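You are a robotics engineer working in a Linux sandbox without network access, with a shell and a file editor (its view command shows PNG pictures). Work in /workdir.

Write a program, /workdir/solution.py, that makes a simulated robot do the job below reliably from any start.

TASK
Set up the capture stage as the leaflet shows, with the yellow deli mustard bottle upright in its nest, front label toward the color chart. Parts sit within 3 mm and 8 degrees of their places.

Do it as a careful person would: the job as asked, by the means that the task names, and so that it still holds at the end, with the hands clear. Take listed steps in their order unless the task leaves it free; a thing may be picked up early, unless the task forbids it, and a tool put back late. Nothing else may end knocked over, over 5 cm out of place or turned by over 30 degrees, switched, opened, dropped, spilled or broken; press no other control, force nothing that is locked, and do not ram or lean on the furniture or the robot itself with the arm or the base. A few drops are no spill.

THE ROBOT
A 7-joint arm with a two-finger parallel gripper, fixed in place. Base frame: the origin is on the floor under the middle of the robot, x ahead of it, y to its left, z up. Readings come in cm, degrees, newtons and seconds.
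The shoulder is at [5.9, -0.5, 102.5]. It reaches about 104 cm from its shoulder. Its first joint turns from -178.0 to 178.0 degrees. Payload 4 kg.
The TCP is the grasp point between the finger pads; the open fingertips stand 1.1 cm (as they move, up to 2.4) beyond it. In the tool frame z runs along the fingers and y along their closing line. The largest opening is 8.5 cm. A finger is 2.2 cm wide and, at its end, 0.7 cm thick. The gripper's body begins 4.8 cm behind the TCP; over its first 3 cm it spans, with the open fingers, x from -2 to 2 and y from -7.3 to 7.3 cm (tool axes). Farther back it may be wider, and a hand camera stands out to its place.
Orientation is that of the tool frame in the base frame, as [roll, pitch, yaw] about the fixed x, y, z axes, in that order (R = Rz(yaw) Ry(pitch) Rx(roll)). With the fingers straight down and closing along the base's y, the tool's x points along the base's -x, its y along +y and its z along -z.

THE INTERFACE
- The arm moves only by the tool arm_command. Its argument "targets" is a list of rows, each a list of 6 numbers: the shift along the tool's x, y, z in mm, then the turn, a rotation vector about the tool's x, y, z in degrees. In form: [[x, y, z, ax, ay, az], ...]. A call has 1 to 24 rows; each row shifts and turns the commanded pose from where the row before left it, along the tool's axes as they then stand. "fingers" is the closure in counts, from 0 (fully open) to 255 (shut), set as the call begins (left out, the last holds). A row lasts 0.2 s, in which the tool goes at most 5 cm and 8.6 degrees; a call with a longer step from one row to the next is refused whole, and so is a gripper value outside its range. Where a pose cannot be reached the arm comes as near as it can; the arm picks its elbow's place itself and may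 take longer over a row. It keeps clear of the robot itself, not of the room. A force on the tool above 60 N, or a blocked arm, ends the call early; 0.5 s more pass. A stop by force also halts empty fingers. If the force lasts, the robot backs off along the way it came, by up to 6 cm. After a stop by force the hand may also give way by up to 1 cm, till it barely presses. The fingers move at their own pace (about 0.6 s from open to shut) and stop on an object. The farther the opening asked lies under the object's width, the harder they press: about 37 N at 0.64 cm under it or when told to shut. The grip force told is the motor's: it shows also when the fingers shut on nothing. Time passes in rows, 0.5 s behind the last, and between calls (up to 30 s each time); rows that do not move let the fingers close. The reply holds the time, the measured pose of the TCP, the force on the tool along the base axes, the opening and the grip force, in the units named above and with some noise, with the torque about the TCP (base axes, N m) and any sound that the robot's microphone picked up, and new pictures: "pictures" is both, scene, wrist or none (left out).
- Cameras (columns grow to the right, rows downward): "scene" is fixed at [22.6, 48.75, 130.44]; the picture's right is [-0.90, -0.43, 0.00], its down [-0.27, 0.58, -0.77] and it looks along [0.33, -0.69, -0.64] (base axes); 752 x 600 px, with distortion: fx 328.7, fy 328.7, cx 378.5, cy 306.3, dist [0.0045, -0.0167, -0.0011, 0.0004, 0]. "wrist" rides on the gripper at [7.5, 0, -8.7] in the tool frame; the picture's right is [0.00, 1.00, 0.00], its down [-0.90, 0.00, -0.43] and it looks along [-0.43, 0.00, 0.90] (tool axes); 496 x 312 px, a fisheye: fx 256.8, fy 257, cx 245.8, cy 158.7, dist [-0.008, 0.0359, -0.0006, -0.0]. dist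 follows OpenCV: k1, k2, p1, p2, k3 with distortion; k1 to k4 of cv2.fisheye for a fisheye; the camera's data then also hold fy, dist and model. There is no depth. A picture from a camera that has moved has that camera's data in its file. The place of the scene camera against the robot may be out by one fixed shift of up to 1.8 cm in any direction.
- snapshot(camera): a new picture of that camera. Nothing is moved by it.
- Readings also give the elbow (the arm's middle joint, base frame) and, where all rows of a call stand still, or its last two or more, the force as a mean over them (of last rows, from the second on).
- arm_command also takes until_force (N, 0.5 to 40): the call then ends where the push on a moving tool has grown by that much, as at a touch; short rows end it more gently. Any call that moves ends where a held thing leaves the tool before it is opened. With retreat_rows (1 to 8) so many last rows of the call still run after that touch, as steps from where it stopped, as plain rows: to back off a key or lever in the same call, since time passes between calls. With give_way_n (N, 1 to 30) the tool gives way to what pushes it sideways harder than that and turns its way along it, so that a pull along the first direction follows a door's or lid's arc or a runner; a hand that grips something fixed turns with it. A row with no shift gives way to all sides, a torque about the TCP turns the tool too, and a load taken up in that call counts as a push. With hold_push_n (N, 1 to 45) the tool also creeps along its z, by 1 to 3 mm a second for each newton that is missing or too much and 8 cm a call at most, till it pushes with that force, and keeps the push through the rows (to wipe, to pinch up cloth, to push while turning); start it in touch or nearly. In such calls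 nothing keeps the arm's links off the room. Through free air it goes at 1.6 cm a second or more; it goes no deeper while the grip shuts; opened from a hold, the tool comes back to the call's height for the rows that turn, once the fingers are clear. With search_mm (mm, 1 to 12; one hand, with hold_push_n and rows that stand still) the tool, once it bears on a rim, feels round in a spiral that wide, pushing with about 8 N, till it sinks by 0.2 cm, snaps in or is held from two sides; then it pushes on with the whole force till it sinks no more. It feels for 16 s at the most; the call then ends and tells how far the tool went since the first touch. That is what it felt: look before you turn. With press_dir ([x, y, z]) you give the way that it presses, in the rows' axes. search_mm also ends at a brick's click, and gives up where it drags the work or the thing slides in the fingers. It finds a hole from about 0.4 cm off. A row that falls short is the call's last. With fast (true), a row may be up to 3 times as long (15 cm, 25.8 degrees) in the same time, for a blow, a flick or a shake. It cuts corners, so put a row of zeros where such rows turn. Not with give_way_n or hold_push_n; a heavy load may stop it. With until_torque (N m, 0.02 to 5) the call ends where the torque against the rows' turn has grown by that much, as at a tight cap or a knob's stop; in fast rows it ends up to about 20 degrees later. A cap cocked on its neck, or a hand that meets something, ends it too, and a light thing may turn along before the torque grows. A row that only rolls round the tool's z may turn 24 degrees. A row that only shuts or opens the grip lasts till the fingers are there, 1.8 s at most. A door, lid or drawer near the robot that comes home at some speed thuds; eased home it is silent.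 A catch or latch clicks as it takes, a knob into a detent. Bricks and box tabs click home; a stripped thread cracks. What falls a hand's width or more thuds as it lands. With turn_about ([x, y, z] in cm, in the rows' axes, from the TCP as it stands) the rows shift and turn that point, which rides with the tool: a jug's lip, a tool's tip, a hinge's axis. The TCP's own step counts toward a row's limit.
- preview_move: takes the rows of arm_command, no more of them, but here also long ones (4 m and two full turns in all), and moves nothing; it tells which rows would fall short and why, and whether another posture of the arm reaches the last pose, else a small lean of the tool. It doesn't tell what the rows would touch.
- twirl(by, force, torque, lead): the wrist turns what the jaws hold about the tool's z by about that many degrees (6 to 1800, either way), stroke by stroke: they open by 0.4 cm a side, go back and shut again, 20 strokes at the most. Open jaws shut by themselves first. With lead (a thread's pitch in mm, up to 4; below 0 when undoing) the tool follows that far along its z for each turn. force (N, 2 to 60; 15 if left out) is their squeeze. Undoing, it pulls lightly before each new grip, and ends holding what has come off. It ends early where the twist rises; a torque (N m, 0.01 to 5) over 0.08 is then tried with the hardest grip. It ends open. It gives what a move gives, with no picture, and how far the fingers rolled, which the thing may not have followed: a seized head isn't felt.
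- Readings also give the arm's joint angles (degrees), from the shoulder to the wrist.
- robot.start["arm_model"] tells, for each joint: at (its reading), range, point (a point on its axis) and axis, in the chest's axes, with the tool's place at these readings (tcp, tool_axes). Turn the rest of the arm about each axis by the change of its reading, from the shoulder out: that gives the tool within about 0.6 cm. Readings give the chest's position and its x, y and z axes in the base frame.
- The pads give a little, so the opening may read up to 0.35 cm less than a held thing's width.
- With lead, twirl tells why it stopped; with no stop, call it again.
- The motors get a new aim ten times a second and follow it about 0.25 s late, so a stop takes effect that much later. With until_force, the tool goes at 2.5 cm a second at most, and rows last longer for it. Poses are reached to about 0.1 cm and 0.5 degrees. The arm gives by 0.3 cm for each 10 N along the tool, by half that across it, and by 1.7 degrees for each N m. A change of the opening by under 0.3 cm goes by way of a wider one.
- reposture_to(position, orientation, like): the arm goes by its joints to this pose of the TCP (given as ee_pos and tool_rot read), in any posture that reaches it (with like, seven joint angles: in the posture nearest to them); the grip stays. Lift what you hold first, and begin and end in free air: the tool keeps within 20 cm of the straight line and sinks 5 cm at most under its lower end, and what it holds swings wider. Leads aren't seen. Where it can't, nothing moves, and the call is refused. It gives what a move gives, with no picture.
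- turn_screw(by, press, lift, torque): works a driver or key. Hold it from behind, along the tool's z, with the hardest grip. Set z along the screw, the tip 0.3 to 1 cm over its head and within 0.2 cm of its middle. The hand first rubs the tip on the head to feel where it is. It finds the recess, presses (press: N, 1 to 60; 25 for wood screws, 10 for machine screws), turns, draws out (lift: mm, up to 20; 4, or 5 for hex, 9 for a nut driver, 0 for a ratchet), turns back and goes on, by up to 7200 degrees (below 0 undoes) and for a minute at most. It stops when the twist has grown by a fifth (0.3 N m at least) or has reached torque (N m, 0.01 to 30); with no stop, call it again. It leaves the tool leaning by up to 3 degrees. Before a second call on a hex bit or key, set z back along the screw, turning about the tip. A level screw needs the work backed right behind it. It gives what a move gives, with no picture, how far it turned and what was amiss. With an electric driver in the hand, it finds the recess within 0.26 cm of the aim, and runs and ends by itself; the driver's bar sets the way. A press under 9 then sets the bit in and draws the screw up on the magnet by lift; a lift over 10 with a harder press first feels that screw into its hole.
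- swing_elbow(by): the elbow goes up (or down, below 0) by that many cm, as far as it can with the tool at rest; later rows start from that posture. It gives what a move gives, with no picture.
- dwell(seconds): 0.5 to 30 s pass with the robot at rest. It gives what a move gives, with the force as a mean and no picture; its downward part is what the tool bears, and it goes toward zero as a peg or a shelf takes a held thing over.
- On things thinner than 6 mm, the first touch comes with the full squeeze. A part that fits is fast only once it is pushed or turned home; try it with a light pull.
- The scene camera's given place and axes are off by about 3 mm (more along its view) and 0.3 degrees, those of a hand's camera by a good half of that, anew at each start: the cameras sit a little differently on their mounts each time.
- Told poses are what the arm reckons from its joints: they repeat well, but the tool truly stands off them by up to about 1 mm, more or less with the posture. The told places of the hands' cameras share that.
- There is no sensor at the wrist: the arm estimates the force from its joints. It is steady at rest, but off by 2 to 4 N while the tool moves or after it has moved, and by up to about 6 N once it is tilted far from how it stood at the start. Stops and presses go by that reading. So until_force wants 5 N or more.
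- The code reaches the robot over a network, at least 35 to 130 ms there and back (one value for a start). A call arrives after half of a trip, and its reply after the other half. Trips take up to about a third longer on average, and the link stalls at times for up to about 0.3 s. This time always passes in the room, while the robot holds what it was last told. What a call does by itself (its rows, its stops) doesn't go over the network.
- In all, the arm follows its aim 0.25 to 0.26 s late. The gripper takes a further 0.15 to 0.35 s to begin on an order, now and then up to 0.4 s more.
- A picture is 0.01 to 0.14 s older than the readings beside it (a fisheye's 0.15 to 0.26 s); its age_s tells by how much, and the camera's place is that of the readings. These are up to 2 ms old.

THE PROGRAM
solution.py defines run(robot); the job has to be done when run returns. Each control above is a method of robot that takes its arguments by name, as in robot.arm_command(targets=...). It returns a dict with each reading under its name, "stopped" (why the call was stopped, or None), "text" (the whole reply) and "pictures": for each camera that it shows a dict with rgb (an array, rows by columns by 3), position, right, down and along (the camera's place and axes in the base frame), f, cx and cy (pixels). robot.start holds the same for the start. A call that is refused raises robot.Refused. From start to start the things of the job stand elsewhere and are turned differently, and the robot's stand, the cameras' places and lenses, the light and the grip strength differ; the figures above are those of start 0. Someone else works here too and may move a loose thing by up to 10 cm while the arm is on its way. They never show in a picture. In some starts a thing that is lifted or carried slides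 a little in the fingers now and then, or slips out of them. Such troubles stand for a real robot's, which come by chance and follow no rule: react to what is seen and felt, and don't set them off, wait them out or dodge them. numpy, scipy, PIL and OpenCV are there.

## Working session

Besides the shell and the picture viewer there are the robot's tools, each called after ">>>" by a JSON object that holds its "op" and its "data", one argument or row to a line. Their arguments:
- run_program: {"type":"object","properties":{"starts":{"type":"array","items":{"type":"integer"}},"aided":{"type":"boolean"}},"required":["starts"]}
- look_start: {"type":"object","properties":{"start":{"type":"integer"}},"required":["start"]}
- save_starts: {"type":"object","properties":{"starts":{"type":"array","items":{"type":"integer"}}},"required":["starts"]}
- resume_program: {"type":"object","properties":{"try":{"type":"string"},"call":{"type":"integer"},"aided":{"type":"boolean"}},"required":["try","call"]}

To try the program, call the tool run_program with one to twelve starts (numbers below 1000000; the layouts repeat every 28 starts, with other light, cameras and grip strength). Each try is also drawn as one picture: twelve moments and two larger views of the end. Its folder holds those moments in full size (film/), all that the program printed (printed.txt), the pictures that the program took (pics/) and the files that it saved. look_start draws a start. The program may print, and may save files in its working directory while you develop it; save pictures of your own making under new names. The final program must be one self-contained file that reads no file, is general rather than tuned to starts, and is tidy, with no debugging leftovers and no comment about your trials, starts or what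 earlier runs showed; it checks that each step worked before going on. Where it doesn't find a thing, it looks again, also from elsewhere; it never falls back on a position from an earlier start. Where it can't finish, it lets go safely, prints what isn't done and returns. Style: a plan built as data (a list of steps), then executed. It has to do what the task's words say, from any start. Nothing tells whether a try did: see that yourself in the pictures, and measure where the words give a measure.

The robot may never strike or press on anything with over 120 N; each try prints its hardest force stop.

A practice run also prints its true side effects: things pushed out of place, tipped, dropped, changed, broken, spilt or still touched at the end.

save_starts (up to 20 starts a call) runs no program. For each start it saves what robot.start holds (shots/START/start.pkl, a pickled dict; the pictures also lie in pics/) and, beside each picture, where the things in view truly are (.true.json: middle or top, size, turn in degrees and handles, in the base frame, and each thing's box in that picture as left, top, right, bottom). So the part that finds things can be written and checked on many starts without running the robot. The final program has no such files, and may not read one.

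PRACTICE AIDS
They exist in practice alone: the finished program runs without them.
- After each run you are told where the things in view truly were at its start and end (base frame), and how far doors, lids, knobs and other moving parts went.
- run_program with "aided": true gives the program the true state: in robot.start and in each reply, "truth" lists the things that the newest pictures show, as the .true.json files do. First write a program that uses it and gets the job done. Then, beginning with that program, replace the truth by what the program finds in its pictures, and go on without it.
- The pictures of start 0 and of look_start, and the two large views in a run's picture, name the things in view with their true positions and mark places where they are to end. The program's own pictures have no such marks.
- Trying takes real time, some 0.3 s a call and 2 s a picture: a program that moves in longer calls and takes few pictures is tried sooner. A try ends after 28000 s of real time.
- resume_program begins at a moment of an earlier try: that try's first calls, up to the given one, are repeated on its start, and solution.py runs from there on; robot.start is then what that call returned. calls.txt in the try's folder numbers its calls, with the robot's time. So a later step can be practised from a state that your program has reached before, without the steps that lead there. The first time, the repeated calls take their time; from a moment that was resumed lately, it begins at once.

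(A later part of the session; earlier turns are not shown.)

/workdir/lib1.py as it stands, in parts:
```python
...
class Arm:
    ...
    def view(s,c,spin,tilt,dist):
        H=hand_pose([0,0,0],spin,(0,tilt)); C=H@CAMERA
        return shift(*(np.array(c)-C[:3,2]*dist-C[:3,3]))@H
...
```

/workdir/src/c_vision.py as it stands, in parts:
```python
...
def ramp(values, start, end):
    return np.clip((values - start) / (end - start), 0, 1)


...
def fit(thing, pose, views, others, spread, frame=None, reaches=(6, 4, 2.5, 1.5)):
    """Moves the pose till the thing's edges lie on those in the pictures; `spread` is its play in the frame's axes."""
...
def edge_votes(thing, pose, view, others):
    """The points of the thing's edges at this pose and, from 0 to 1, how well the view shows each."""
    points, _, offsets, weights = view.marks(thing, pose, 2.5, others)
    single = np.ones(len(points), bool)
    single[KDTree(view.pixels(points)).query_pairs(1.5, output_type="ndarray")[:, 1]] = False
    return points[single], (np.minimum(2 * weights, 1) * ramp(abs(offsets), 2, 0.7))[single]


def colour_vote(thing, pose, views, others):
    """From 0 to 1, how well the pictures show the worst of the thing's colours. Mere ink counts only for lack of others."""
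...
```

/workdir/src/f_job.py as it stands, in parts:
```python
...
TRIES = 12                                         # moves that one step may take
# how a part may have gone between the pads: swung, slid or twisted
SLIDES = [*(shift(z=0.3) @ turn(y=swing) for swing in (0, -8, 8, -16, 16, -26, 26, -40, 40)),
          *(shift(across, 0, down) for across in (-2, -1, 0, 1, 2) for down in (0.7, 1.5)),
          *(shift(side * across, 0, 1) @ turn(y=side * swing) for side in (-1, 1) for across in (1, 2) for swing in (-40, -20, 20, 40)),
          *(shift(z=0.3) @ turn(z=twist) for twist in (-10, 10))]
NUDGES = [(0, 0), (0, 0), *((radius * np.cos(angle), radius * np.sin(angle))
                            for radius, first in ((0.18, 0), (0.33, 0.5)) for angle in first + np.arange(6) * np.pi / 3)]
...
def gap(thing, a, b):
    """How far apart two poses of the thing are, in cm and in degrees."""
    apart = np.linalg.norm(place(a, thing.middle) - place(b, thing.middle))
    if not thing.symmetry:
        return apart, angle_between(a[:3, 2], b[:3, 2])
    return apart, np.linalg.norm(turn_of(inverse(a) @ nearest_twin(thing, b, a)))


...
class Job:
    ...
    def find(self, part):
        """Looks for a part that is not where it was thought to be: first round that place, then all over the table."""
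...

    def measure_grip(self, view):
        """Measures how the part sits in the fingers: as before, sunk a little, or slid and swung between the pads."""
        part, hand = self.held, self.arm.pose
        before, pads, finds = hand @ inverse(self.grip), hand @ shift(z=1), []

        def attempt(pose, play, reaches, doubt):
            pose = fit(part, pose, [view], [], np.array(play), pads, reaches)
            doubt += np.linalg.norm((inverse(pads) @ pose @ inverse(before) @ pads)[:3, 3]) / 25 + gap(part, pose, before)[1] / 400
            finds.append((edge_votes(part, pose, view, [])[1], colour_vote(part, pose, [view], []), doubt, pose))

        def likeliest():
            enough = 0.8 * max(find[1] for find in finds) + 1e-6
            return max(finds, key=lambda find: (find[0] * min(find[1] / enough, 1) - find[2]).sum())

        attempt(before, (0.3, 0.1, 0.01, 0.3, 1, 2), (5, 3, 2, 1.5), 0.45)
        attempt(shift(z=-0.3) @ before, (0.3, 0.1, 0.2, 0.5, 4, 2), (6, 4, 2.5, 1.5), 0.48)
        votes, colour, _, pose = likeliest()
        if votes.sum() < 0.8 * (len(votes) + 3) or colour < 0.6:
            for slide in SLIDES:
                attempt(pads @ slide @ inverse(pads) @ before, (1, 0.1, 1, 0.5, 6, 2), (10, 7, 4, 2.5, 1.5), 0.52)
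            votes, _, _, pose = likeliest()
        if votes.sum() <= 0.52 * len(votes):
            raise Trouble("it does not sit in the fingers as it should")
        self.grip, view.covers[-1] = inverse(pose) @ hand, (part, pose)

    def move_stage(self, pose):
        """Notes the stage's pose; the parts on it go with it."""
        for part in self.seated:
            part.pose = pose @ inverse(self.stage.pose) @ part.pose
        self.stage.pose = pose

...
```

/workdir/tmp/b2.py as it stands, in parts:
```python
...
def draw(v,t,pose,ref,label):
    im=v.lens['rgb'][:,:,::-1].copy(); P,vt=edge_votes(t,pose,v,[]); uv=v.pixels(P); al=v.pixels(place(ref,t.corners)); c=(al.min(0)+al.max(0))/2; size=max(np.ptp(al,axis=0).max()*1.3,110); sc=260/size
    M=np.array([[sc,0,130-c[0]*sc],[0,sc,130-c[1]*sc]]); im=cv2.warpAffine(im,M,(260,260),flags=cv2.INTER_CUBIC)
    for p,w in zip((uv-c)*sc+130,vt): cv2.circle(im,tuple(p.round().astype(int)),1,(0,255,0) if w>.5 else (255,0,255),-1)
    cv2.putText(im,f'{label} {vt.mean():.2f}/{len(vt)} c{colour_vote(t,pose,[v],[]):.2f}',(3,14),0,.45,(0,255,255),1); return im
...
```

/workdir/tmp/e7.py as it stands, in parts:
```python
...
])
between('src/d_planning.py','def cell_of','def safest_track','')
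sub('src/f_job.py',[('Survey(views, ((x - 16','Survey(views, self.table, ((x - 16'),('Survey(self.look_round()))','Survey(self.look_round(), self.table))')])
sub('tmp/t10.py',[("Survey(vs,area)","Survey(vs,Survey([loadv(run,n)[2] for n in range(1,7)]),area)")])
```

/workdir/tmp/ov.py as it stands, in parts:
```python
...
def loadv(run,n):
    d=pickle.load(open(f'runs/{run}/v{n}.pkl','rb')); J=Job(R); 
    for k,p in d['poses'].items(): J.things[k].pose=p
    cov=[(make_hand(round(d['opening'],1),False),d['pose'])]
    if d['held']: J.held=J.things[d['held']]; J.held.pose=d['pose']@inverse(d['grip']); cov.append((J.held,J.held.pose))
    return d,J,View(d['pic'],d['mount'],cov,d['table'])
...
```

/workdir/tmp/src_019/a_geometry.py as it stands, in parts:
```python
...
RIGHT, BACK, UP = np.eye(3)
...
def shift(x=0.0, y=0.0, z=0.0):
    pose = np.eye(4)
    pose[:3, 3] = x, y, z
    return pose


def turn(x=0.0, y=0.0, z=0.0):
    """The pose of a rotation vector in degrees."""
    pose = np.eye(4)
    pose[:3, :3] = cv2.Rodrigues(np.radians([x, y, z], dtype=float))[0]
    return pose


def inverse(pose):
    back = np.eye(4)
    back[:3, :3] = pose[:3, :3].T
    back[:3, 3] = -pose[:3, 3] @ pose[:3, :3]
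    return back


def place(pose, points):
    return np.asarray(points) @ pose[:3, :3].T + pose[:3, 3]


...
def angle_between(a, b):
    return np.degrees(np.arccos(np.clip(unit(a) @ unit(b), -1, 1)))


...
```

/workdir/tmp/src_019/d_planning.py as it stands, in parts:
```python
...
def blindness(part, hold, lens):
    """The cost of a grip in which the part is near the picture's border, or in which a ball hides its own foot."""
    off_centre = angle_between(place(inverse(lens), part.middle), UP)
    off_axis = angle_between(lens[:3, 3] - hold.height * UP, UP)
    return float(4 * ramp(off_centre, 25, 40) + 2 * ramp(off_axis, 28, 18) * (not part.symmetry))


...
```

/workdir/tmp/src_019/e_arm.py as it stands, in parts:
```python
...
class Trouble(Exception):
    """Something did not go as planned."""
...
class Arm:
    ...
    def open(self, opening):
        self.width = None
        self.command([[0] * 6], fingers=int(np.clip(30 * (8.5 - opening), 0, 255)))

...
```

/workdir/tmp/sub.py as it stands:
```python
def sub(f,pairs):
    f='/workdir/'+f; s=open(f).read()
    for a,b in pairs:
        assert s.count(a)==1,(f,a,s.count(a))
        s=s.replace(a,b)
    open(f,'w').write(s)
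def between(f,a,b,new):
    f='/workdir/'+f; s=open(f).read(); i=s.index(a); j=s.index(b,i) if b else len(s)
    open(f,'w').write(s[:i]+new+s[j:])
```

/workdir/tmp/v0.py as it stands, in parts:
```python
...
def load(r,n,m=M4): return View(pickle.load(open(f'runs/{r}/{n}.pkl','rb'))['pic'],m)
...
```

```bash
cd /workdir && cat tmp/base.py; echo ------; cat tmp/t9.py; echo ------; cat tmp/b2.py; echo -----; cat tmp/ov.py; echo ----; cat tmp/sub.py; ls runs | head -100 | tr '\n' ' '; df -h . | tail -1
```

```text
import pickle,glob,time
for f in sorted(glob.glob('src/*.py')): exec(compile(open(f).read(),f,'exec'))
NAMES={'capture stage':'stage','riser block':'riser','bottle nest':'nest','deli mustard bottle':'bottle','color chart':'chart','matt reference ball':'matt ball','mirror reference ball':'mirror ball','plywood parts rest':'parts rest','small marker board':'marker board','capture stage leaflet':'leaflet',**{f'{c} marker cube':f'{c} cube' for c in ('red','green','blue','orange')}}
def tpose(t): return shift(*t['centre'][:2],t['foot_top_z'][0])@turn(z=t['yaw'])
GOOD=(0,5,8,9,11,13,14,17,21,22)
def ld(s,n,run='011'): return pickle.load(open(f'runs/{run}_start{s}/{n}.pkl','rb'))
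------
# in-hand measurement under wrong priors
exec(open('tmp/ov.py').read().split("if __name__")[0])
import os
np.set_printoptions(suppress=True,precision=2,linewidth=200)
def truepose(t,T,near):
    if T['tilt']>3: return None
    P=shift(*T['centre'])@turn(z=T['yaw'])@shift(*-t.middle)
    return nearest_twin(t,P,near) if t.symmetry else shift(*T['centre']-place(near,t.middle))@near
cases=[]
for f in sorted(glob.glob(f'runs/{sys.argv[1]}_start*/')):
    n=1
    while os.path.exists(f+f'v{n}.pkl'):
        d=pickle.load(open(f+f'v{n}.pkl','rb'))
        if d['held'] and d['held'] in d['truth']: cases.append((f.split('/')[1],n))
        n+=1
cases=cases[int(sys.argv[2])::int(sys.argv[3])]
stat=collections.defaultdict(list); rng=np.random.default_rng(0); t0=time.time()
for run,n in cases:
    d,J,v=loadv(run,n); t=J.held; T=d['truth'][t.name]
    class A: pose=d['pose']
    J.arm=A; P=truepose(t,T,t.pose); pads=A.pose@shift(z=1)
    pri={'asrun':t.pose}
    if P is not None:
        pri['small']=shift(z=.33)@P
        pri['swing']=pads@shift(rng.normal(0,.2),0,-.3)@turn(y=rng.choice([-1,1])*rng.uniform(8,25))@inverse(pads)@P
        pri['big']=pads@shift(rng.uniform(-1.8,1.8),0,-rng.uniform(.5,1.5))@inverse(pads)@P
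    for k,p in pri.items():
        J.grip=inverse(p)@A.pose; v.covers[-1]=(t,p)
        try: J.measure_grip(v)
        except Trouble: print(run,n,t.name,k,'TROUBLE'); stat[t.name.split()[-1],k].append((9,9,9)); continue
        q=A.pose@inverse(J.grip); e=place(q,t.middle)-T['centre']; tl=abs(angle_between(q[:3,2],UP)-T['tilt'])
        foot=np.linalg.norm((q[:3,3]-P[:3,3])[:2]) if P is not None and T['tilt']==0 else np.linalg.norm(e[:2])
        stat[t.name.split()[-1],k].append((foot,abs(e[2]),tl))
        if np.linalg.norm(e)>.45 or tl>5: print(run,n,t.name,k,e,f'tilt {tl:.1f}')
for k in sorted(stat): a=np.array(stat[k]); print(k,len(a),'med',np.median(a,0),'p90',np.percentile(a,90,0))
print(time.time()-t0)
------
exec(open('tmp/t9.py').read().split("cases=[]")[0])
def draw(v,t,pose,ref,label):
    im=v.lens['rgb'][:,:,::-1].copy(); P,vt=edge_votes(t,pose,v,[]); uv=v.pixels(P); al=v.pixels(place(ref,t.corners)); c=(al.min(0)+al.max(0))/2; size=max(np.ptp(al,axis=0).max()*1.3,110); sc=260/size
    M=np.array([[sc,0,130-c[0]*sc],[0,sc,130-c[1]*sc]]); im=cv2.warpAffine(im,M,(260,260),flags=cv2.INTER_CUBIC)
    for p,w in zip((uv-c)*sc+130,vt): cv2.circle(im,tuple(p.round().astype(int)),1,(0,255,0) if w>.5 else (255,0,255),-1)
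    cv2.putText(im,f'{label} {vt.mean():.2f}/{len(vt)} c{colour_vote(t,pose,[v],[]):.2f}',(3,14),0,.45,(0,255,255),1); return im
ims=[]
for a in sys.argv[1:]:
    run,n,k=a.split(':'); d,J,v=loadv(run,n); t=J.held; T=d['truth'][t.name]
    class A: pose=d['pose']
    J.arm=A; P=truepose(t,T,t.pose); pads=A.pose@shift(z=1); P=t.pose if P is None else P
    p={'asrun':t.pose,'small':shift(z=.33)@P}[k]; J.grip=inverse(p)@A.pose; v.covers[-1]=(t,p)
    try: J.measure_grip(v)
    except Trouble: pass
    q=A.pose@inverse(J.grip); Q=fit(t,P,[v],[],np.array([.3,.1,.3,.5,2,2]),pads,(4,2.5,1.5))
    ims.append(np.vstack([draw(v,t,Q,P,'true'),draw(v,t,q,P,'got')]))
cv2.imwrite('tmp/a.png',np.hstack(ims))
-----
exec(open('tmp/base.py').read())
import sys
class R: start=None; Refused=KeyError
def loadv(run,n):
    d=pickle.load(open(f'runs/{run}/v{n}.pkl','rb')); J=Job(R); 
    for k,p in d['poses'].items(): J.things[k].pose=p
    cov=[(make_hand(round(d['opening'],1),False),d['pose'])]
    if d['held']: J.held=J.things[d['held']]; J.held.pose=d['pose']@inverse(d['grip']); cov.append((J.held,J.held.pose))
    return d,J,View(d['pic'],d['mount'],cov,d['table'])
if __name__=='__main__':
    ims=[]
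    for a in sys.argv[2:]:
        n,name=(a+':').split(':')[:2]; d,J,v=loadv(sys.argv[1],n)
        im=v.lens['rgb'][:,:,::-1].copy()
        if not name: ims.append(cv2.copyMakeBorder(cv2.resize(im,(400,252)),74,74,0,0,0)); cv2.putText(ims[-1],a,(5,20),0,.6,(0,255,255),1); continue
        t=[x for k,x in J.things.items() if k.startswith(name)][0]; oth=J.others(t)
        P,G,off,w=v.marks(t,t.pose,2.5,oth); uv=v.pixels(P); al=v.pixels(place(t.pose,t.corners)); c=(al.min(0)+al.max(0))/2; size=max(np.ptp(al,axis=0).max()*1.3,110); sc=400/size
        M=np.array([[sc,0,200-c[0]*sc],[0,sc,200-c[1]*sc]]); im=cv2.warpAffine(im,M,(400,400),flags=cv2.INTER_CUBIC)
        for p,o,ww in zip((uv-c)*sc+200,off,w): cv2.circle(im,tuple(p.round().astype(int)),1,(0,200,0) if ww>.25 and abs(o)<1.3 else (0,0,255),-1)
        e=np.mean(np.minimum(2*w,1)*ramp(abs(off),2,.7)); cols={k:np.mean(v.shows(t,t.pose,k,*s,oth)).round(2) for k,s in skin(t).items()}
        cv2.putText(im,f'{a} e{e:.2f} '+' '.join(f'{k} {x:.2f}' for k,x in cols.items()),(5,20),0,.5,(0,255,255),1); ims.append(im)
    cols=min(4,len(ims))
    while len(ims)%cols: ims.append(ims[0]*0)
    cv2.imwrite('tmp/a.png',np.vstack([np.hstack(ims[i:i+cols]) for i in range(0,len(ims),cols)]))
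----
def sub(f,pairs):
    f='/workdir/'+f; s=open(f).read()
    for a,b in pairs:
        assert s.count(a)==1,(f,a,s.count(a))
        s=s.replace(a,b)
    open(f,'w').write(s)
def between(f,a,b,new):
    f='/workdir/'+f; s=open(f).read(); i=s.index(a); j=s.index(b,i) if b else len(s)
    open(f,'w').write(s[:i]+new+s[j:])
002_start1 004_start4 005_start18 006_start4 007_start4 008_start4 009_start4 010_start4 011_start0 011_start11 011_start13 011_start14 011_start17 011_start21 011_start22 011_start25 011_start5 011_start7 011_start8 011_start9 012_start0 013_start0 014_start1 014_start2 014_start3 014_start4 014_start5 014_start6 015_start5 016_start2 016_start5 016_start7 017_start13 017_start16 017_start2 017_start25 017_start7 017_start8 018_start10 018_start12 018_start15 018_start19 018_start2 018_start20 018_start23 018_start25 019_start2 020_start13 020_start16 020_start2 020_start24 020_start26 020_start27 020_start29 020_start31 020_start32 020_start34 /dev/vda        252G  4.3G   77G   6% /
```

```bash
cd /workdir && grep -n "mirror" runs/020_start16/log.txt | head -30; awk -F'[[ ]' '$2>=75 && $2<=150' runs/020_start16/log.txt | cut -c1-210 | head -70
```

```text
22:[15 29s c8] search mirror ball True [ 46.11 -16.19  74.  ] like 0.68 lead 0.00 err [ 0.11 -0.09  0.02] yaw 0.0 tilt 0.0/0
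101:[118 210s c21] MOVE mirror ball True cost 0.0 w 3.8 roll 127 spin 105->133 lean [-0. -0.]->[ 0. -0.] [ 46.04 -16.15  74.  ] -> [64.9   9.77 75.39]
103:[124 219s c21] confirm mirror ball True [ 46.04 -16.13  74.  ] like 0.49 lead 0.00 err [ 0.04 -0.03  0.02] yaw 0.0 tilt 0.0/0
121:[142 249s c23] confirm mirror ball True [70.16  0.55 74.96] like 0.57 lead 0.00 err [-0.03 -0.07  0.03] yaw 0.0 tilt 83.3/83
122:[142 249s c24] MOVE mirror ball False cost 13.2 w 3.8 roll 142 spin 106->105 lean [-15.69  31.46]->[ -0.   -50.85] [70.16  0.55 74.96] -> [ 72. -10.  74.]
124:[146 254s c24] confirm mirror ball True [70.18  0.5  74.96] like 0.69 lead 0.00 err [-0.01 -0.11  0.03] yaw 0.0 tilt 83.3/83
136:[161 276s c25] confirm mirror ball True [72.05 -9.9  74.  ] like 0.55 lead 0.00 err [-0.05  0.2   0.02] yaw 0.0 tilt 0.0/0
137:[161 276s c27] MOVE mirror ball True cost 0.1 w 3.8 roll 73 spin 60->73 lean [0. 5.]->[0. 5.] [72.05 -9.9  74.  ] -> [64.86  9.78 75.39]
139:[166 284s c27] confirm mirror ball True [ 72.1  -10.11  74.  ] like 0.51 lead 0.00 err [-0.   -0.01  0.02] yaw 0.0 tilt 0.0/0
155:[185 315s c33] SITS mirror ball True [0.01 0.  ] like 0.53 err [ 0.06 -0.14  0.01] yaw 0.0 tilt 0.0/0
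307:[385 645s c55] SITS mirror ball True [0.02 0.  ] like 0.76 err [ 0.04 -0.14 -0.01] yaw 0.0 tilt 0.0/0
[76 141s c18]   feel True [ 0.05  0.04 -0.04] [0.1  0.03 0.1 ] F [2.2, -2.8, 2.5]
[77 142s c18]   feel True [-0.01 -0.06  0.02] [ 0.1   0.03 -0.4 ] F [0.3, -1.7, 1.5]
[79 145s c18]   closed 3.78 36.2
[81 148s c18] look 20 [ 56.77 -23.48  85.08] J [-30  45 -10  78   8  58 124] op 3.2
[81 148s c18]   grip True votes 1.00/52 in tool [0.05 0.08 6.07] err [-0.06 -0.01  0.11] yaw 0.0 tilt 0.6/1
[81 148s c18]   way 32 top 90.7 swing 44 strain 1.1 roll 129->125
[82 150s c18] EXC in command Trouble('it slipped out of the grip') t: 149.6 | ee_pos: [56.71, -23.4, 86.27] | tool_rot: [179.9, 0.0, 104.6] | wrist_force: [1.5, -2.8, 0.3] | torque: [0.38, 0.4, -0.06] | opening
[82 150s c18] >> lower_and_release 
[84 151s c18]   closed 0.0 30.0
[87 155s c18] >> find matt ball
[87 155s c18] >> inspect matt ball
[90 159s c19] look 21 [ 54.27 -19.02  95.26] J [-22  26 -10  93  19  52 123] op 8.48
[93 168s c19] look 22 [ 57.65 -28.21  95.25] J [-25  52  28  46 -30  98 -36] op 8.48
[95 174s c19] look 23 [ 60.71 -20.09  95.28] J [-10  49  11  51   4  89  57] op 8.48
[95 174s c19] confirm matt ball True [ 56.87 -23.4   74.  ] like 0.88 lead 0.00 err [-0.03 -0.1   0.02] yaw 0.0 tilt 0.0/0
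[95 174s c20] MOVE matt ball True cost 0.1 w 3.8 roll 129 spin 105->148 lean [0. 0.]->[0. 0.] [ 56.87 -23.4   74.  ] -> [65.31 25.39 75.39]
[99 180s c20] look 24 [ 56.86 -23.34  87.64] J [-30  43 -10  76   8  62 124] op 5.47
[99 180s c20] confirm matt ball True [ 56.89 -23.44  74.  ] like 0.92 lead 0.00 err [-0.01 -0.14  0.02] yaw 0.0 tilt 0.0/0
[101 183s c20]   feel True [ 0.01  0.04 -0.08] [0.   0.   0.07] F [1.4, -1.6, 2.9]
[102 185s c20]   feel True [-0.1  -0.01 -0.03] [0.   0.   0.07] F [0.3, 0.7, 2.8]
[104 187s c20]   closed 3.78 36.7
[106 189s c20] look 25 [ 56.85 -23.41  84.99] J [-30  45 -10  78   8  58 123] op 3.78
[106 189s c20]   grip True votes 0.96/80 in tool [0.1  0.01 3.83] err [ 0.04 -0.01  0.06] yaw 0.0 tilt 0.1/0
[106 189s c20]   way 32 top 88.4 swing 44 strain 0.8 roll 129->125
[109 198s c20] look 26 [65.31 25.32 88.39] J [ 16  55 -18  50  15  77 118] op 3.78
[109 198s c20]   grip True votes 0.93/84 in tool [ 0.06 -0.02  3.83] err [ 0.04 -0.07  0.06] yaw 0.0 tilt 0.4/0
[109 198s c20]   stage [57.12 17.79 73.99] -91.78
[111 200s c20] look 27 [65.41 25.32 86.91] J [ 16  56 -18  52  15  74 117] op 3.78
[111 200s c20]   grip True votes 0.89/81 in tool [0.1  0.01 3.83] err [ 0.06 -0.02  0.08] yaw 0.0 tilt 0.1/0
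[111 200s c20]   stage [57.14 17.81 73.99] -91.79
[113 202s c20]   feel True [-0.02  0.06 -0.04] [-0.01  0.34 -0.29] F [-1.2, -2.9, 3.5]
[114 205s c20]   feel True [0.01 0.03 0.19] [ 0.45 -0.06  0.21] F [-0.3, -1.8, 5.8]
[118 210s c20] look 28 [65.47 25.38 89.05] J [ 16  55 -18  50  15  77 118] op 4.64
[118 210s c20] SITS matt ball True [0.05 0.  ] like 0.84 err [-0.02 -0.14  0.01] yaw 0.0 tilt 0.0/0
[118 210s c21] MOVE mirror ball True cost 0.0 w 3.8 roll 127 spin 105->133 lean [-0. -0.]->[ 0. -0.] [ 46.04 -16.15  74.  ] -> [64.9   9.77 75.39]
[124 219s c21] look 29 [ 46.04 -16.12  87.73] J [-27  28  -7 104   5  48 122] op 5.44
[124 219s c21] confirm mirror ball True [ 46.04 -16.13  74.  ] like 0.49 lead 0.00 err [ 0.04 -0.03  0.02] yaw 0.0 tilt 0.0/0
[126 222s c21]   feel True [ 0.07  0.01 -0.09] [ 0.12 -0.07  0.2 ] F [0.3, -2.8, 1.3]
[127 223s c21]   feel True [-0.02 -0.01  0.08] [ 0.12 -0.07  0.2 ] F [-0.6, -0.9, 2.5]
[129 226s c21]   closed 3.78 36.4
[131 228s c21] look 30 [ 45.99 -16.17  84.94] J [-28  31  -8 106   5  44 122] op 3.78
[131 228s c22]   grip True votes 0.81/79 in tool [0.01 0.03 3.9 ] err [ 0.03 -0.05  0.04] yaw 0.0 tilt 0.2/0
[131 228s c22]   way 29 top 88.5 swing 28 strain 0.0 roll 127->124
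[134 236s c22] look 31 [65.01  9.64 88.58] J [  3  48 -13  65  10  69 118] op 3.68
[134 236s c22]   grip True votes 0.82/48 in tool [-2.62 -0.    5.12] err [ 2.29 -1.35  0.35] yaw 0.0 tilt 41.1/16
[134 236s c22]   stage [57.11 17.83 73.99] -91.82
[134 236s c22] EXC in grasp_at Trouble('it sits in the fingers so that it cannot be put there') t: 236.4 | ee_pos: [65.01, 9.64, 88.58] | tool_rot: [179.9, -0.3, 133.1] | wrist_force: [0.5, -0.4, 1.6] | mean fo
[134 236s c22] >> put_away 
[134 236s c23] >> set_down 
[134 236s c23]   way 11 top 88.6 swing -58 strain 1.2 roll 124->112
[136 241s c23] look 32 [ 71.68 -11.39  86.47] J [-34  67 -22  43 -21  79 105] op 3.68
[136 241s c23]   grip True votes 0.83/47 in tool [-2.93  0.09  5.19] err [ 0.28 -2.44 -1.67] yaw 0.0 tilt 0.8/48
[138 244s c23]   feel True [0.03 0.03 0.01] [ 0.15 -0.08 -0.12] F [0.7, -0.2, 1.5]
[142 249s c23] look 33 [ 71.67 -11.2   89.52] J [-34  66 -22  41 -21  83 103] op 5.41
[142 249s c23] confirm mirror ball True [70.16  0.55 74.96] like 0.57 lead 0.00 err [-0.03 -0.07  0.03] yaw 0.0 tilt 83.3/83
[142 249s c24] MOVE mirror ball False cost 13.2 w 3.8 roll 142 spin 106->105 lean [-15.69  31.46]->[ -0.   -50.85] [70.16  0.55 74.96] -> [ 72. -10.  74.]
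[146 254s c24] look 34 [71.34 -7.72 82.19] J [-31  67 -25  48 -12  72 129] op 5.41
[146 254s c24] confirm mirror ball True [70.18  0.5  74.96] like 0.69 lead 0.00 err [-0.01 -0.11  0.03] yaw 0.0 tilt 83.3/83
[148 257s c24]   feel True [-0.01 -0.07  0.01] [-0.19 -0.39  0.27] F [1.2, 1.0, 2.5]
[149 259s c24]   feel True [ 0.03  0.08 -0.04] [-0.18  0.16 -0.22] F [1.8, -0.4, 2.2]
```

```bash
cd /workdir && python3 tmp/ov.py 020_start16 29:mirror 30:mirror 31:mirror 32:mirror 29 30 31 32
```

```text
numpy/_core/fromnumeric.py:3860: RuntimeWarning: Mean of empty slice.
  return _methods._mean(a, axis=axis, dtype=dtype,
numpy/_core/_methods.py:144: RuntimeWarning: invalid value encountered in scalar divide
  ret = ret.dtype.type(ret / rcount)
```

View /workdir/tmp/a.png

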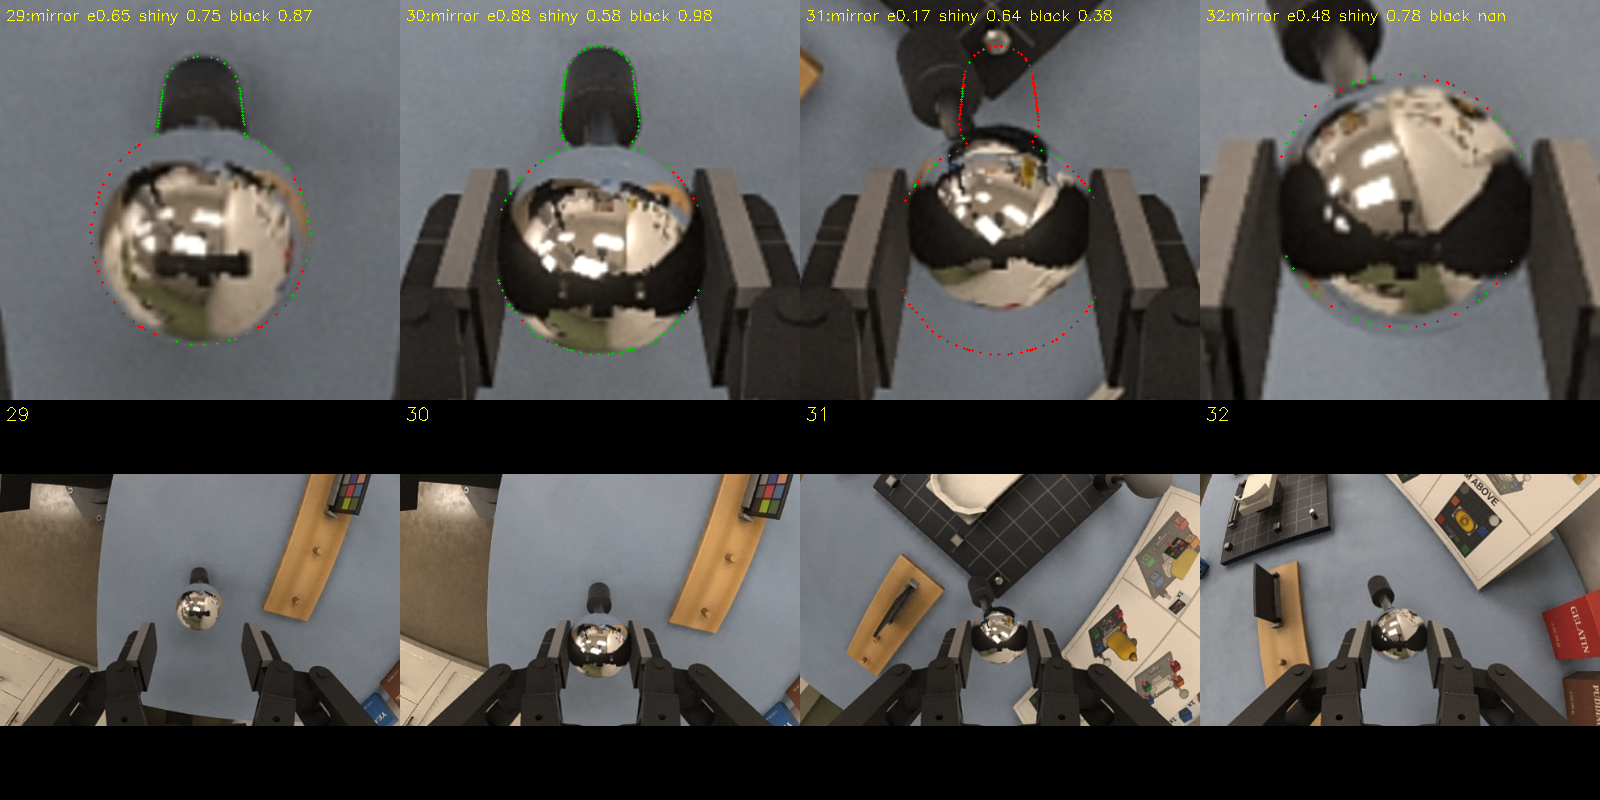

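```bash
cd /workdir && grep -n "grip True" runs/020_start31/log.txt | sed -n 8,22p | cut -c1-200; grep -n -A28 "look 42 " runs/020_start27/log.txt | cut -c1-200; python3 tmp/ov.py 020_start31 26:mirror 27:mirror 28:mirror 27 2>/dev/null; cp tmp/a.png tmp/b.png;  python3 tmp/ov.py 020_start27 42:orange 43:orange 46:orange 50:orange 2>/dev/null; python3 -c "
import cv2,numpy as np
cv2.imwrite('tmp/a.png',np.vstack([cv2.imread('tmp/b.png'),cv2.imread('tmp/a.png')]))"
```

```text
78:[87 156s c19]   grip True votes 0.91/61 in tool [-0.55  0.01  3.81] err [ 0.11 -0.03 -0.03] yaw 0.0 tilt 0.1/0
81:[90 161s c19]   grip True votes 0.84/63 in tool [-0.54  0.01  3.81] err [0.16 0.06 0.04] yaw 0.0 tilt 0.3/0
84:[92 163s c20]   grip True votes 0.83/64 in tool [-0.56  0.02  3.81] err [ 0.05 -0.03  0.  ] yaw 0.0 tilt 0.6/1
97:[112 193s c21]   grip True votes 0.86/78 in tool [-0.01  0.01  3.84] err [ 0.06  0.   -0.02] yaw 0.0 tilt 0.1/0
100:[116 203s c22]   grip True votes 0.72/46 in tool [-3.72  0.09  5.15] err [ 1.86 -1.07  0.29] yaw 0.0 tilt 40.3/7
107:[118 208s c23]   grip True votes 0.87/45 in tool [-4.23 -0.    6.13] err [-0.88 -1.26 -2.09] yaw 0.0 tilt 0.6/37
118:[135 231s c23]   grip True votes 0.85/160 in tool [1.89 0.06 3.22] err [0.1  0.01 0.02] yaw 0.0 tilt 83.3/83
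146:[174 306s c28]   grip True votes 0.82/151 in tool [2.07 0.08 3.24] err [-0.01  0.    0.02] yaw 0.0 tilt 82.8/83
150:[176 311s c28]   grip True votes 0.93/151 in tool [2.15 0.03 3.25] err [-0.04  0.03 -0.11] yaw 0.0 tilt 0.1/0
161:[195 344s c29]   grip True votes 0.92/129 in tool [1.03 0.06 3.74] err [0.08 0.09 0.03] yaw 0.0 tilt 0.3/0
164:[198 349s c30]   grip True votes 0.89/129 in tool [1.05 0.04 3.49] err [ 0.15 -0.01 -0.04] yaw 0.0 tilt 0.6/2
167:[200 352s c30]   grip True votes 0.90/124 in tool [1.03 0.03 3.49] err [ 0.09  0.03 -0.09] yaw 0.0 tilt 0.2/1
180:[220 394s c46]   grip True votes 0.96/115 in tool [-0.28  0.03  1.41] err [ 0.06  0.03 -0.04] yaw -0.8 tilt 0.1/0
183:[224 401s c47]   grip True votes 0.96/115 in tool [-0.26  0.03  1.41] err [0.12 0.1  0.02] yaw 0.2 tilt 0.2/0
186:[226 403s c47]   grip True votes 0.97/115 in tool [-0.29  0.02  1.41] err [ 0.05 -0.01  0.01] yaw 0.2 tilt 0.1/0
142:[178 314s c34] look 42 [50.77 63.07 80.02] J [ 73  69  25  45   6  52 -66] op 3.0
143-[178 314s c34]   grip True votes 1.00/58 in tool [0.73 0.05 3.07] err [ 0.1  -0.01  0.09] yaw -0.1 tilt 2.7/0
144-[178 314s c35]   way 24 top 90.8 swing -93 strain 0.8 roll -77->-136
145-[182 324s c42] look 43 [55.33 26.03 82.79] J [  57   63   42   60  -12   80 -115] op 3.0
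146-[182 324s c42]   grip True votes 1.00/55 in tool [0.61 0.04 3.29] err [-0.06 -0.1   0.01] yaw -0.0 tilt 0.3/7
147-[182 324s c42]   stage [53.29 16.04 73.99] -89.35
148-[184 333s c42] look 44 [55.22 25.92 81.55] J [  57   64   42   60  -12   79 -115] op 3.0
149-[184 333s c42]   grip True votes 1.00/54 in tool [0.59 0.   3.29] err [ 0.04 -0.09  0.06] yaw -0.3 tilt 0.4/7
150-[184 333s c42]   stage [53.33 16.04 73.99] -89.39
151-[186 336s c42]   feel True [ 0.   -0.03  0.02] [ 0.03 -0.39  0.09] F [0.4, 1.0, 0.1]
152-[187 337s c42] STOP stopped in row 5: the force on the tool changed by as much as was asked; the commanded pose now lies on the row's line, as far along as the tool got [55.26 25.94 80.82] [0.0, 0
153-[187 337s c42]   feel False [ 0.04 -0.01  1.48] [0.03 0.14 0.  ] F [0.0, 0.3, 0.9]
154-[189 339s c42] look 45 [55.15 25.96 81.54] J [  57   64   42   61  -12   79 -115] op 3.0
155-[189 339s c42]   grip True votes 0.99/56 in tool [0.59 0.01 3.29] err [-0.04 -0.12  0.03] yaw -0.5 tilt 0.1/8
156-[189 339s c42]   stage [53.32 16.05 73.98] -89.33
157-[191 342s c42]   feel True [0.07 0.03 0.  ] [-0.37 -0.03  0.44] F [-1.1, 0.6, 0.5]
158-[192 343s c42] STOP stopped in row 5: the force on the tool changed by as much as was asked; the commanded pose now lies on the row's line, as far along as the tool got [55.29 25.98 80.82] [-1.2, 
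159-[192 343s c42]   feel False [0.08 0.02 1.48] [ 0.04 -0.12 -0.21] F [-1.2, 1.3, 1.5]
160-[194 345s c42] look 46 [55.21 25.99 81.57] J [  57   64   42   61  -12   79 -115] op 3.0
161-[194 345s c42]   grip True votes 1.00/55 in tool [0.62 0.03 3.29] err [-0.07 -0.13  0.08] yaw -0.0 tilt 0.1/8
162-[194 345s c43]   stage [53.3  16.04 73.98] -89.34
163-[196 347s c43]   feel True [ 0.03 -0.01  0.  ] [ 0.1   0.01 -0.18] F [-0.6, 0.0, 1.4]
164-[197 349s c43] STOP stopped in row 5: the force on the tool changed by as much as was asked; the commanded pose now lies on the row's line, as far along as the tool got [55.46 26.   80.78] [0.1, -
165-[197 349s c43]   feel False [0.08 0.01 1.46] [-0.7   0.    0.22] F [0.1, -0.2, 1.4]
166-[199 351s c43] look 47 [55.32 25.97 81.54] J [  56   64   42   61  -12   78 -115] op 3.0
167-[199 351s c43]   grip True votes 1.00/56 in tool [0.64 0.06 3.29] err [-0.   -0.16  0.05] yaw -0.3 tilt 0.4/8
168-[199 351s c43]   stage [53.29 16.04 73.98] -89.35
169-[201 353s c43]   feel True [-0.01 -0.04  0.03] [-0.12 -0.03 -0.36] F [-1.5, 1.4, 0.1]
170-[202 354s c43] STOP stopped in row 4: the force on the tool changed by as much as was asked; the commanded pose now lies on the row's line, as far along as the tool got [55.34 26.15 80.83] [-1.4, 
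```

View /workdir/tmp/a.png

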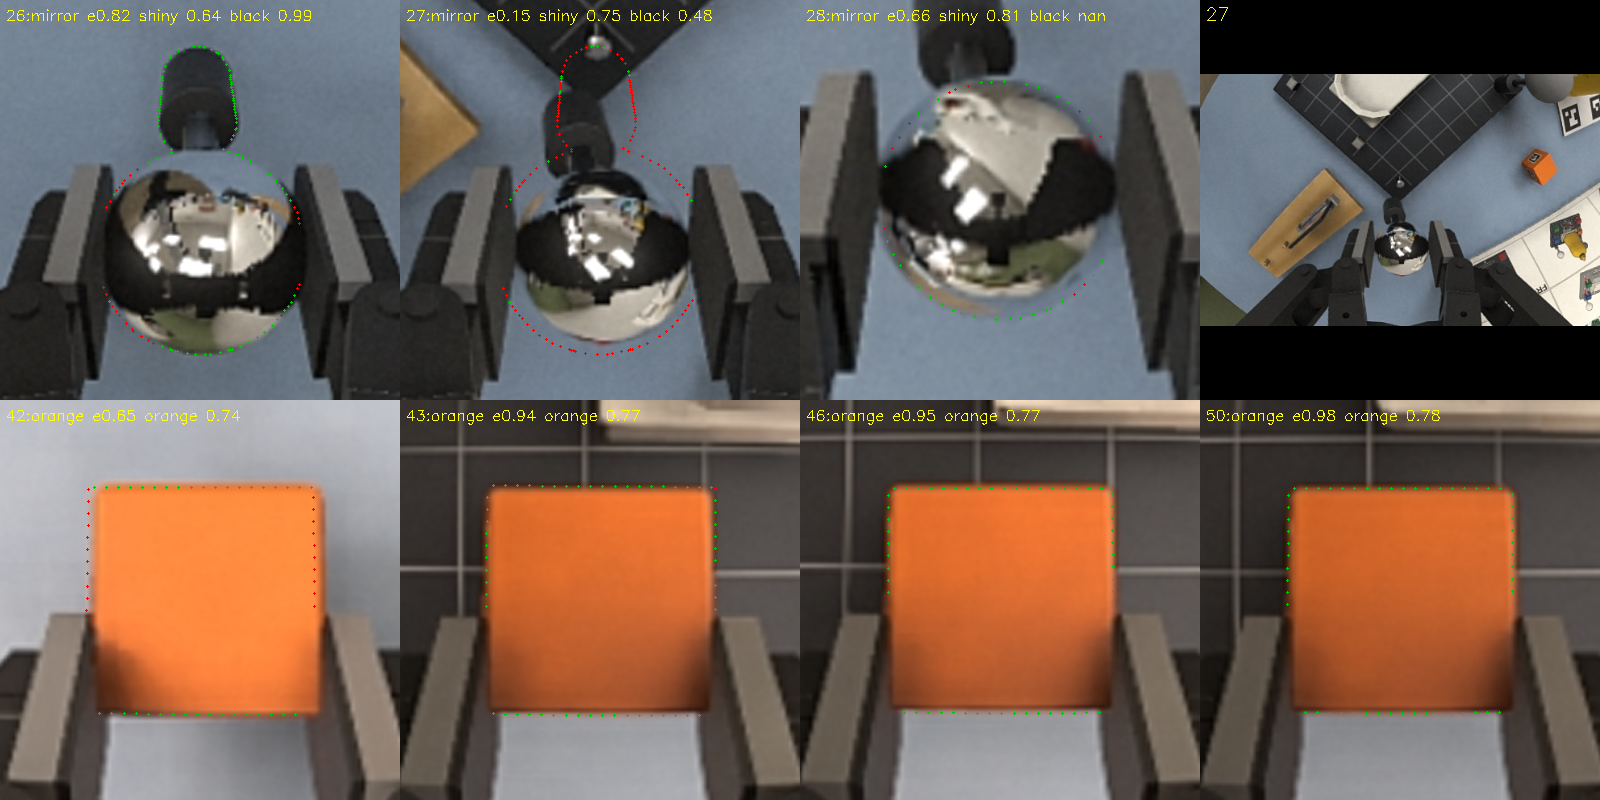

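```bash
cd /workdir && python3 - <<'E'
exec(open('tmp/sub.py').read())
between('src/f_job.py','    def measure_grip(self, view):','    def move_stage','''    def measure_grip(self, view):
        """Measures how the part sits in the fingers: as before, sunk a little, or slid and swung between the pads."""
        part, hand = self.held, self.arm.pose
        before, pads, finds = hand @ inverse(self.grip), hand @ shift(z=1), []

        def attempt(pose, across, along, swing, reaches, doubt):
            play = np.array([across, 0.1, along, 0.4 if part.symmetry else swing, swing, 2])
            pose = fit(part, pose, [view], [], play, pads, reaches)
            doubt += np.linalg.norm((inverse(pads) @ pose @ inverse(before) @ pads)[:3, 3]) / 25 + gap(part, pose, before)[1] / 400
            finds.append((edge_votes(part, pose, view, [])[1], colour_vote(part, pose, [view], []), doubt, pose))

        def likeliest():
            enough = 0.8 * max(find[1] for find in finds) + 1e-6
            return max(finds, key=lambda find: (find[0] * min(find[1] / enough, 1) - find[2]).sum())

        attempt(before, 0.3, 0.01, 1, (5, 3, 2, 1.5), 0.45)
        attempt(shift(z=-0.3) @ before, 0.3, 0.2, 4, (6, 4, 2.5, 1.5), 0.48)
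        votes, colour, _, pose = likeliest()
        if votes.sum() < 0.8 * (len(votes) + 3) or colour < 0.6:
            for slide in SLIDES if part.symmetry else ROLLS:
                attempt(pads @ slide @ inverse(pads) @ before, 1, 1, 6, (10, 7, 4, 2.5, 1.5), 0.52)
            votes, _, _, pose = likeliest()
        if votes.sum() <= 0.52 * len(votes):
            raise Trouble("it does not sit in the fingers as it should")
        self.grip, view.covers[-1] = inverse(pose) @ hand, (part, pose)

''')
sub('src/f_job.py',[('NUDGES = [','''ROLLS = [shift(z=down) @ turn(sway, swing) for down in (0.3, 1.2) for sway in range(-24, 25, 8) for swing in range(-30, 31, 10)]
NUDGES = ['''),('# how a part may have gone between the pads: swung, slid or twisted','# how a part may have gone between the pads: swung, slid or twisted; a ball may also roll sideways')])
sub('src/d_planning.py',[('''or in which a ball hides its own foot."""''','''or in which its top hides the rest of it."""'''),
('2 * ramp(off_axis, 28, 18) * (not part.symmetry))','2.5 * ramp(off_axis, 28, 16))')])
E
cat > tmp/t24.py <<'E'
# in-hand measurement on logged looks of balls: as run
exec(open('tmp/t9.py').read().split("cases=[]")[0])
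cases=[]
for f in sorted(sum((glob.glob(f'runs/{r}_start*/') for r in sys.argv[2:]),[])):
    n=1
    while os.path.exists(f+f'v{n}.pkl'):
        d=pickle.load(open(f+f'v{n}.pkl','rb'))
        if d['held'] and sys.argv[1] in d['held'] and d['held'] in d['truth']: cases.append((f.split('/')[1],n))
        n+=1
E=[]
for run,n in cases:
    d,J,v=loadv(run,n); t=J.held; T=d['truth'][t.name]
    class A: pose=d['pose']
    J.arm=A; t0=time.time(); b=t.pose
    try: J.measure_grip(v)
    except Trouble: print(run,n,t.name,'TROUBLE',T['tilt'],place(b,t.middle)-T['centre']); continue
    q=A.pose@inverse(J.grip); e=place(q,t.middle)-T['centre']; tl=angle_between(q[:3,2],UP); dt=time.time()-t0
    E.append((np.linalg.norm(e),abs(tl-T['tilt']),dt))
    if np.linalg.norm(e)>.28 or abs(tl-T['tilt'])>2 or gap(t,q,b)[1]>3: print(run,n,t.name,e,f"tilt {tl:.1f}/{T['tilt']} moved",np.array(gap(t,q,b)),f'{dt:.1f}s')
E=np.array(E); print(len(E),np.median(E,0),np.percentile(E,90,0),E[:,2].mean())
E
python3 tmp/t24.py ball 017 018 020
```

```text
Traceback (most recent call last):
  File "/workdir/tmp/t24.py", line 15, in <module>
    try: J.measure_grip(v)
         ~~~~~~~~~~~~~~^^^
  File "src/f_job.py", line 280, in measure_grip
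    before, pads, finds = hand @ inverse(self.grip), hand @ shift(z=1), []
                                 ~~~~~~~^^^^^^^^^^^
  File "src/a_geometry.py", line 35, in inverse
    back[:3, :3] = pose[:3, :3].T
                   ~~~~^^^^^^^^
TypeError: 'NoneType' object is not subscriptable
```

```bash
cd /workdir && sed -i "s/J.arm=A; t0=time.time(); b=t.pose/J.arm=A; J.grip=d['grip']; t0=time.time(); b=t.pose/" tmp/t24.py && python3 tmp/t24.py ball 017 018 020
```

```text
017_start25 34 mirror ball [ 0.11 -0.07  0.13] tilt 82.7/80 moved [0.11 0.51] 2.3s
017_start25 37 mirror ball [ 0.05 -0.05 -0.21] tilt 85.2/83 moved [0.26 2.01] 0.0s
017_start25 38 mirror ball [ 0.   -0.17 -0.09] tilt 0.5/3 moved [0.18 0.37] 0.0s
017_start7 18 matt ball [-0.08  0.28  0.03] tilt 0.6/1 moved [0.08 0.53] 0.0s
017_start7 19 matt ball [-0.19  0.25 -0.02] tilt 0.3/0 moved [0.06 0.54] 0.0s
017_start8 22 mirror ball [-0.18  0.02 -0.08] tilt 91.1/90 moved [0.3  7.99] 2.0s
017_start8 23 mirror ball [-0.1  -0.24 -0.28] tilt 83.5/81 moved [0.04 0.69] 1.9s
018_start10 19 matt ball TROUBLE 1 [ 0.02 -0.06 -0.42]
018_start10 20 matt ball [-0.34 -0.16 -0.  ] tilt 0.9/5 moved [0.06 0.72] 0.0s
018_start10 25 mirror ball [ 0.2   0.02 -0.43] tilt 0.5/0 moved [0.2  0.46] 2.0s
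018_start10 26 mirror ball [ 0.23 -0.06 -0.36] tilt 0.6/1 moved [0.05 0.5 ] 2.2s
018_start19 23 mirror ball [-0.04 -0.25 -0.14] tilt 0.5/0 moved [0.23 0.52] 0.0s
018_start19 24 mirror ball [-0.02 -0.34 -0.13] tilt 0.5/0 moved [0.04 0.34] 0.0s
018_start2 22 mirror ball [-0.06 -0.27 -0.19] tilt 1.1/0 moved [0.31 0.96] 0.0s
018_start2 23 mirror ball [ 0.05 -0.23 -0.21] tilt 0.3/1 moved [0.03 0.06] 2.4s
020_start13 21 matt ball [ 0.02  0.15 -0.01] tilt 2.2/0 moved [0.24 2.31] 2.7s
020_start16 31 mirror ball [ 0.13 -0.21 -0.27] tilt 16.7/16 moved [ 2.05 16.76] 2.0s
020_start16 32 mirror ball [ 0.31 -2.42 -1.66] tilt 1.3/48 moved [0.32 1.15] 1.8s
020_start16 35 mirror ball [ 0.05 -0.09 -0.33] tilt 86.1/83 moved [0.3  2.94] 2.4s
020_start16 36 mirror ball [ 0.02 -0.14 -0.06] tilt 0.4/3 moved [0.19 0.35] 0.0s
020_start2 26 mirror ball [-0.14  0.09 -0.25] tilt 0.3/1 moved [0.03 0.15] 1.9s
020_start2 27 mirror ball [-0.25  0.1  -0.25] tilt 0.1/1 moved [0.03 0.17] 2.0s
020_start24 21 matt ball [-0.2  -0.61  0.04] tilt 11.8/0 moved [ 0.64 11.77] 2.3s
020_start24 22 matt ball [-0.3  -0.66  0.16] tilt 13.8/0 moved [ 0.78 13.79] 2.3s
020_start29 27 mirror ball [-0.02 -0.06 -0.18] tilt 2.1/0 moved [0.18 1.86] 2.3s
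020_start31 27 mirror ball [-0.44  0.36  0.76] tilt 10.4/7 moved [ 1.33 10.45] 2.4s
020_start31 28 mirror ball [-1.02 -1.37 -0.95] tilt 0.6/37 moved [0.14 0.57] 2.3s
020_start31 47 mirror ball [ 0.37 -0.12 -0.21] tilt 0.5/2 moved [0.16 0.54] 2.6s
020_start32 28 matt ball [-0.41 -0.75  0.04] tilt 14.5/0 moved [ 0.76 14.45] 2.5s
020_start32 33 mirror ball [-0.12 -0.   -0.26] tilt 0.1/1 moved [0.04 0.25] 2.5s
020_start34 29 mirror ball [ 0.02 -0.24 -0.32] tilt 0.7/0 moved [0.37 0.73] 0.0s
020_start34 30 mirror ball [ 0.08 -0.26 -0.38] tilt 0.3/1 moved [0.03 0.13] 2.0s
020_start34 31 mirror ball [ 0.04 -0.23 -0.38] tilt 0.5/1 moved [0.01 0.19] 2.1s
144 [0.13 0.41 0.05] [0.37 2.01 2.34] 0.8124780654907227
```

```bash
cd /workdir && cat > tmp/b3.py <<'E'
exec(open('tmp/b2.py').read().split("ims=[]")[0])
ims=[]
for a in sys.argv[1:]:
    run,n=a.split(':'); d,J,v=loadv(run,n); t=J.held; T=d['truth'][t.name]
    class A: pose=d['pose']
    J.arm=A; J.grip=d['grip']; P=t.pose; pads=A.pose@shift(z=1)
    Q=fit(t,P,[v],[],np.array([.3,.1,.3,.5,2,2]),pads,(4,2.5,1.5))
    try: J.measure_grip(v)
    except Trouble: pass
    q=A.pose@inverse(J.grip)
    ims.append(np.vstack([draw(v,t,Q,P,'before'),draw(v,t,q,P,'got')]))
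cv2.imwrite('tmp/a.png',np.hstack(ims))
E
python3 tmp/b3.py 020_start24:21 020_start32:28 018_start10:19 018_start10:20 020_start31:27 020_start34:30
```

```text
(no output)
```

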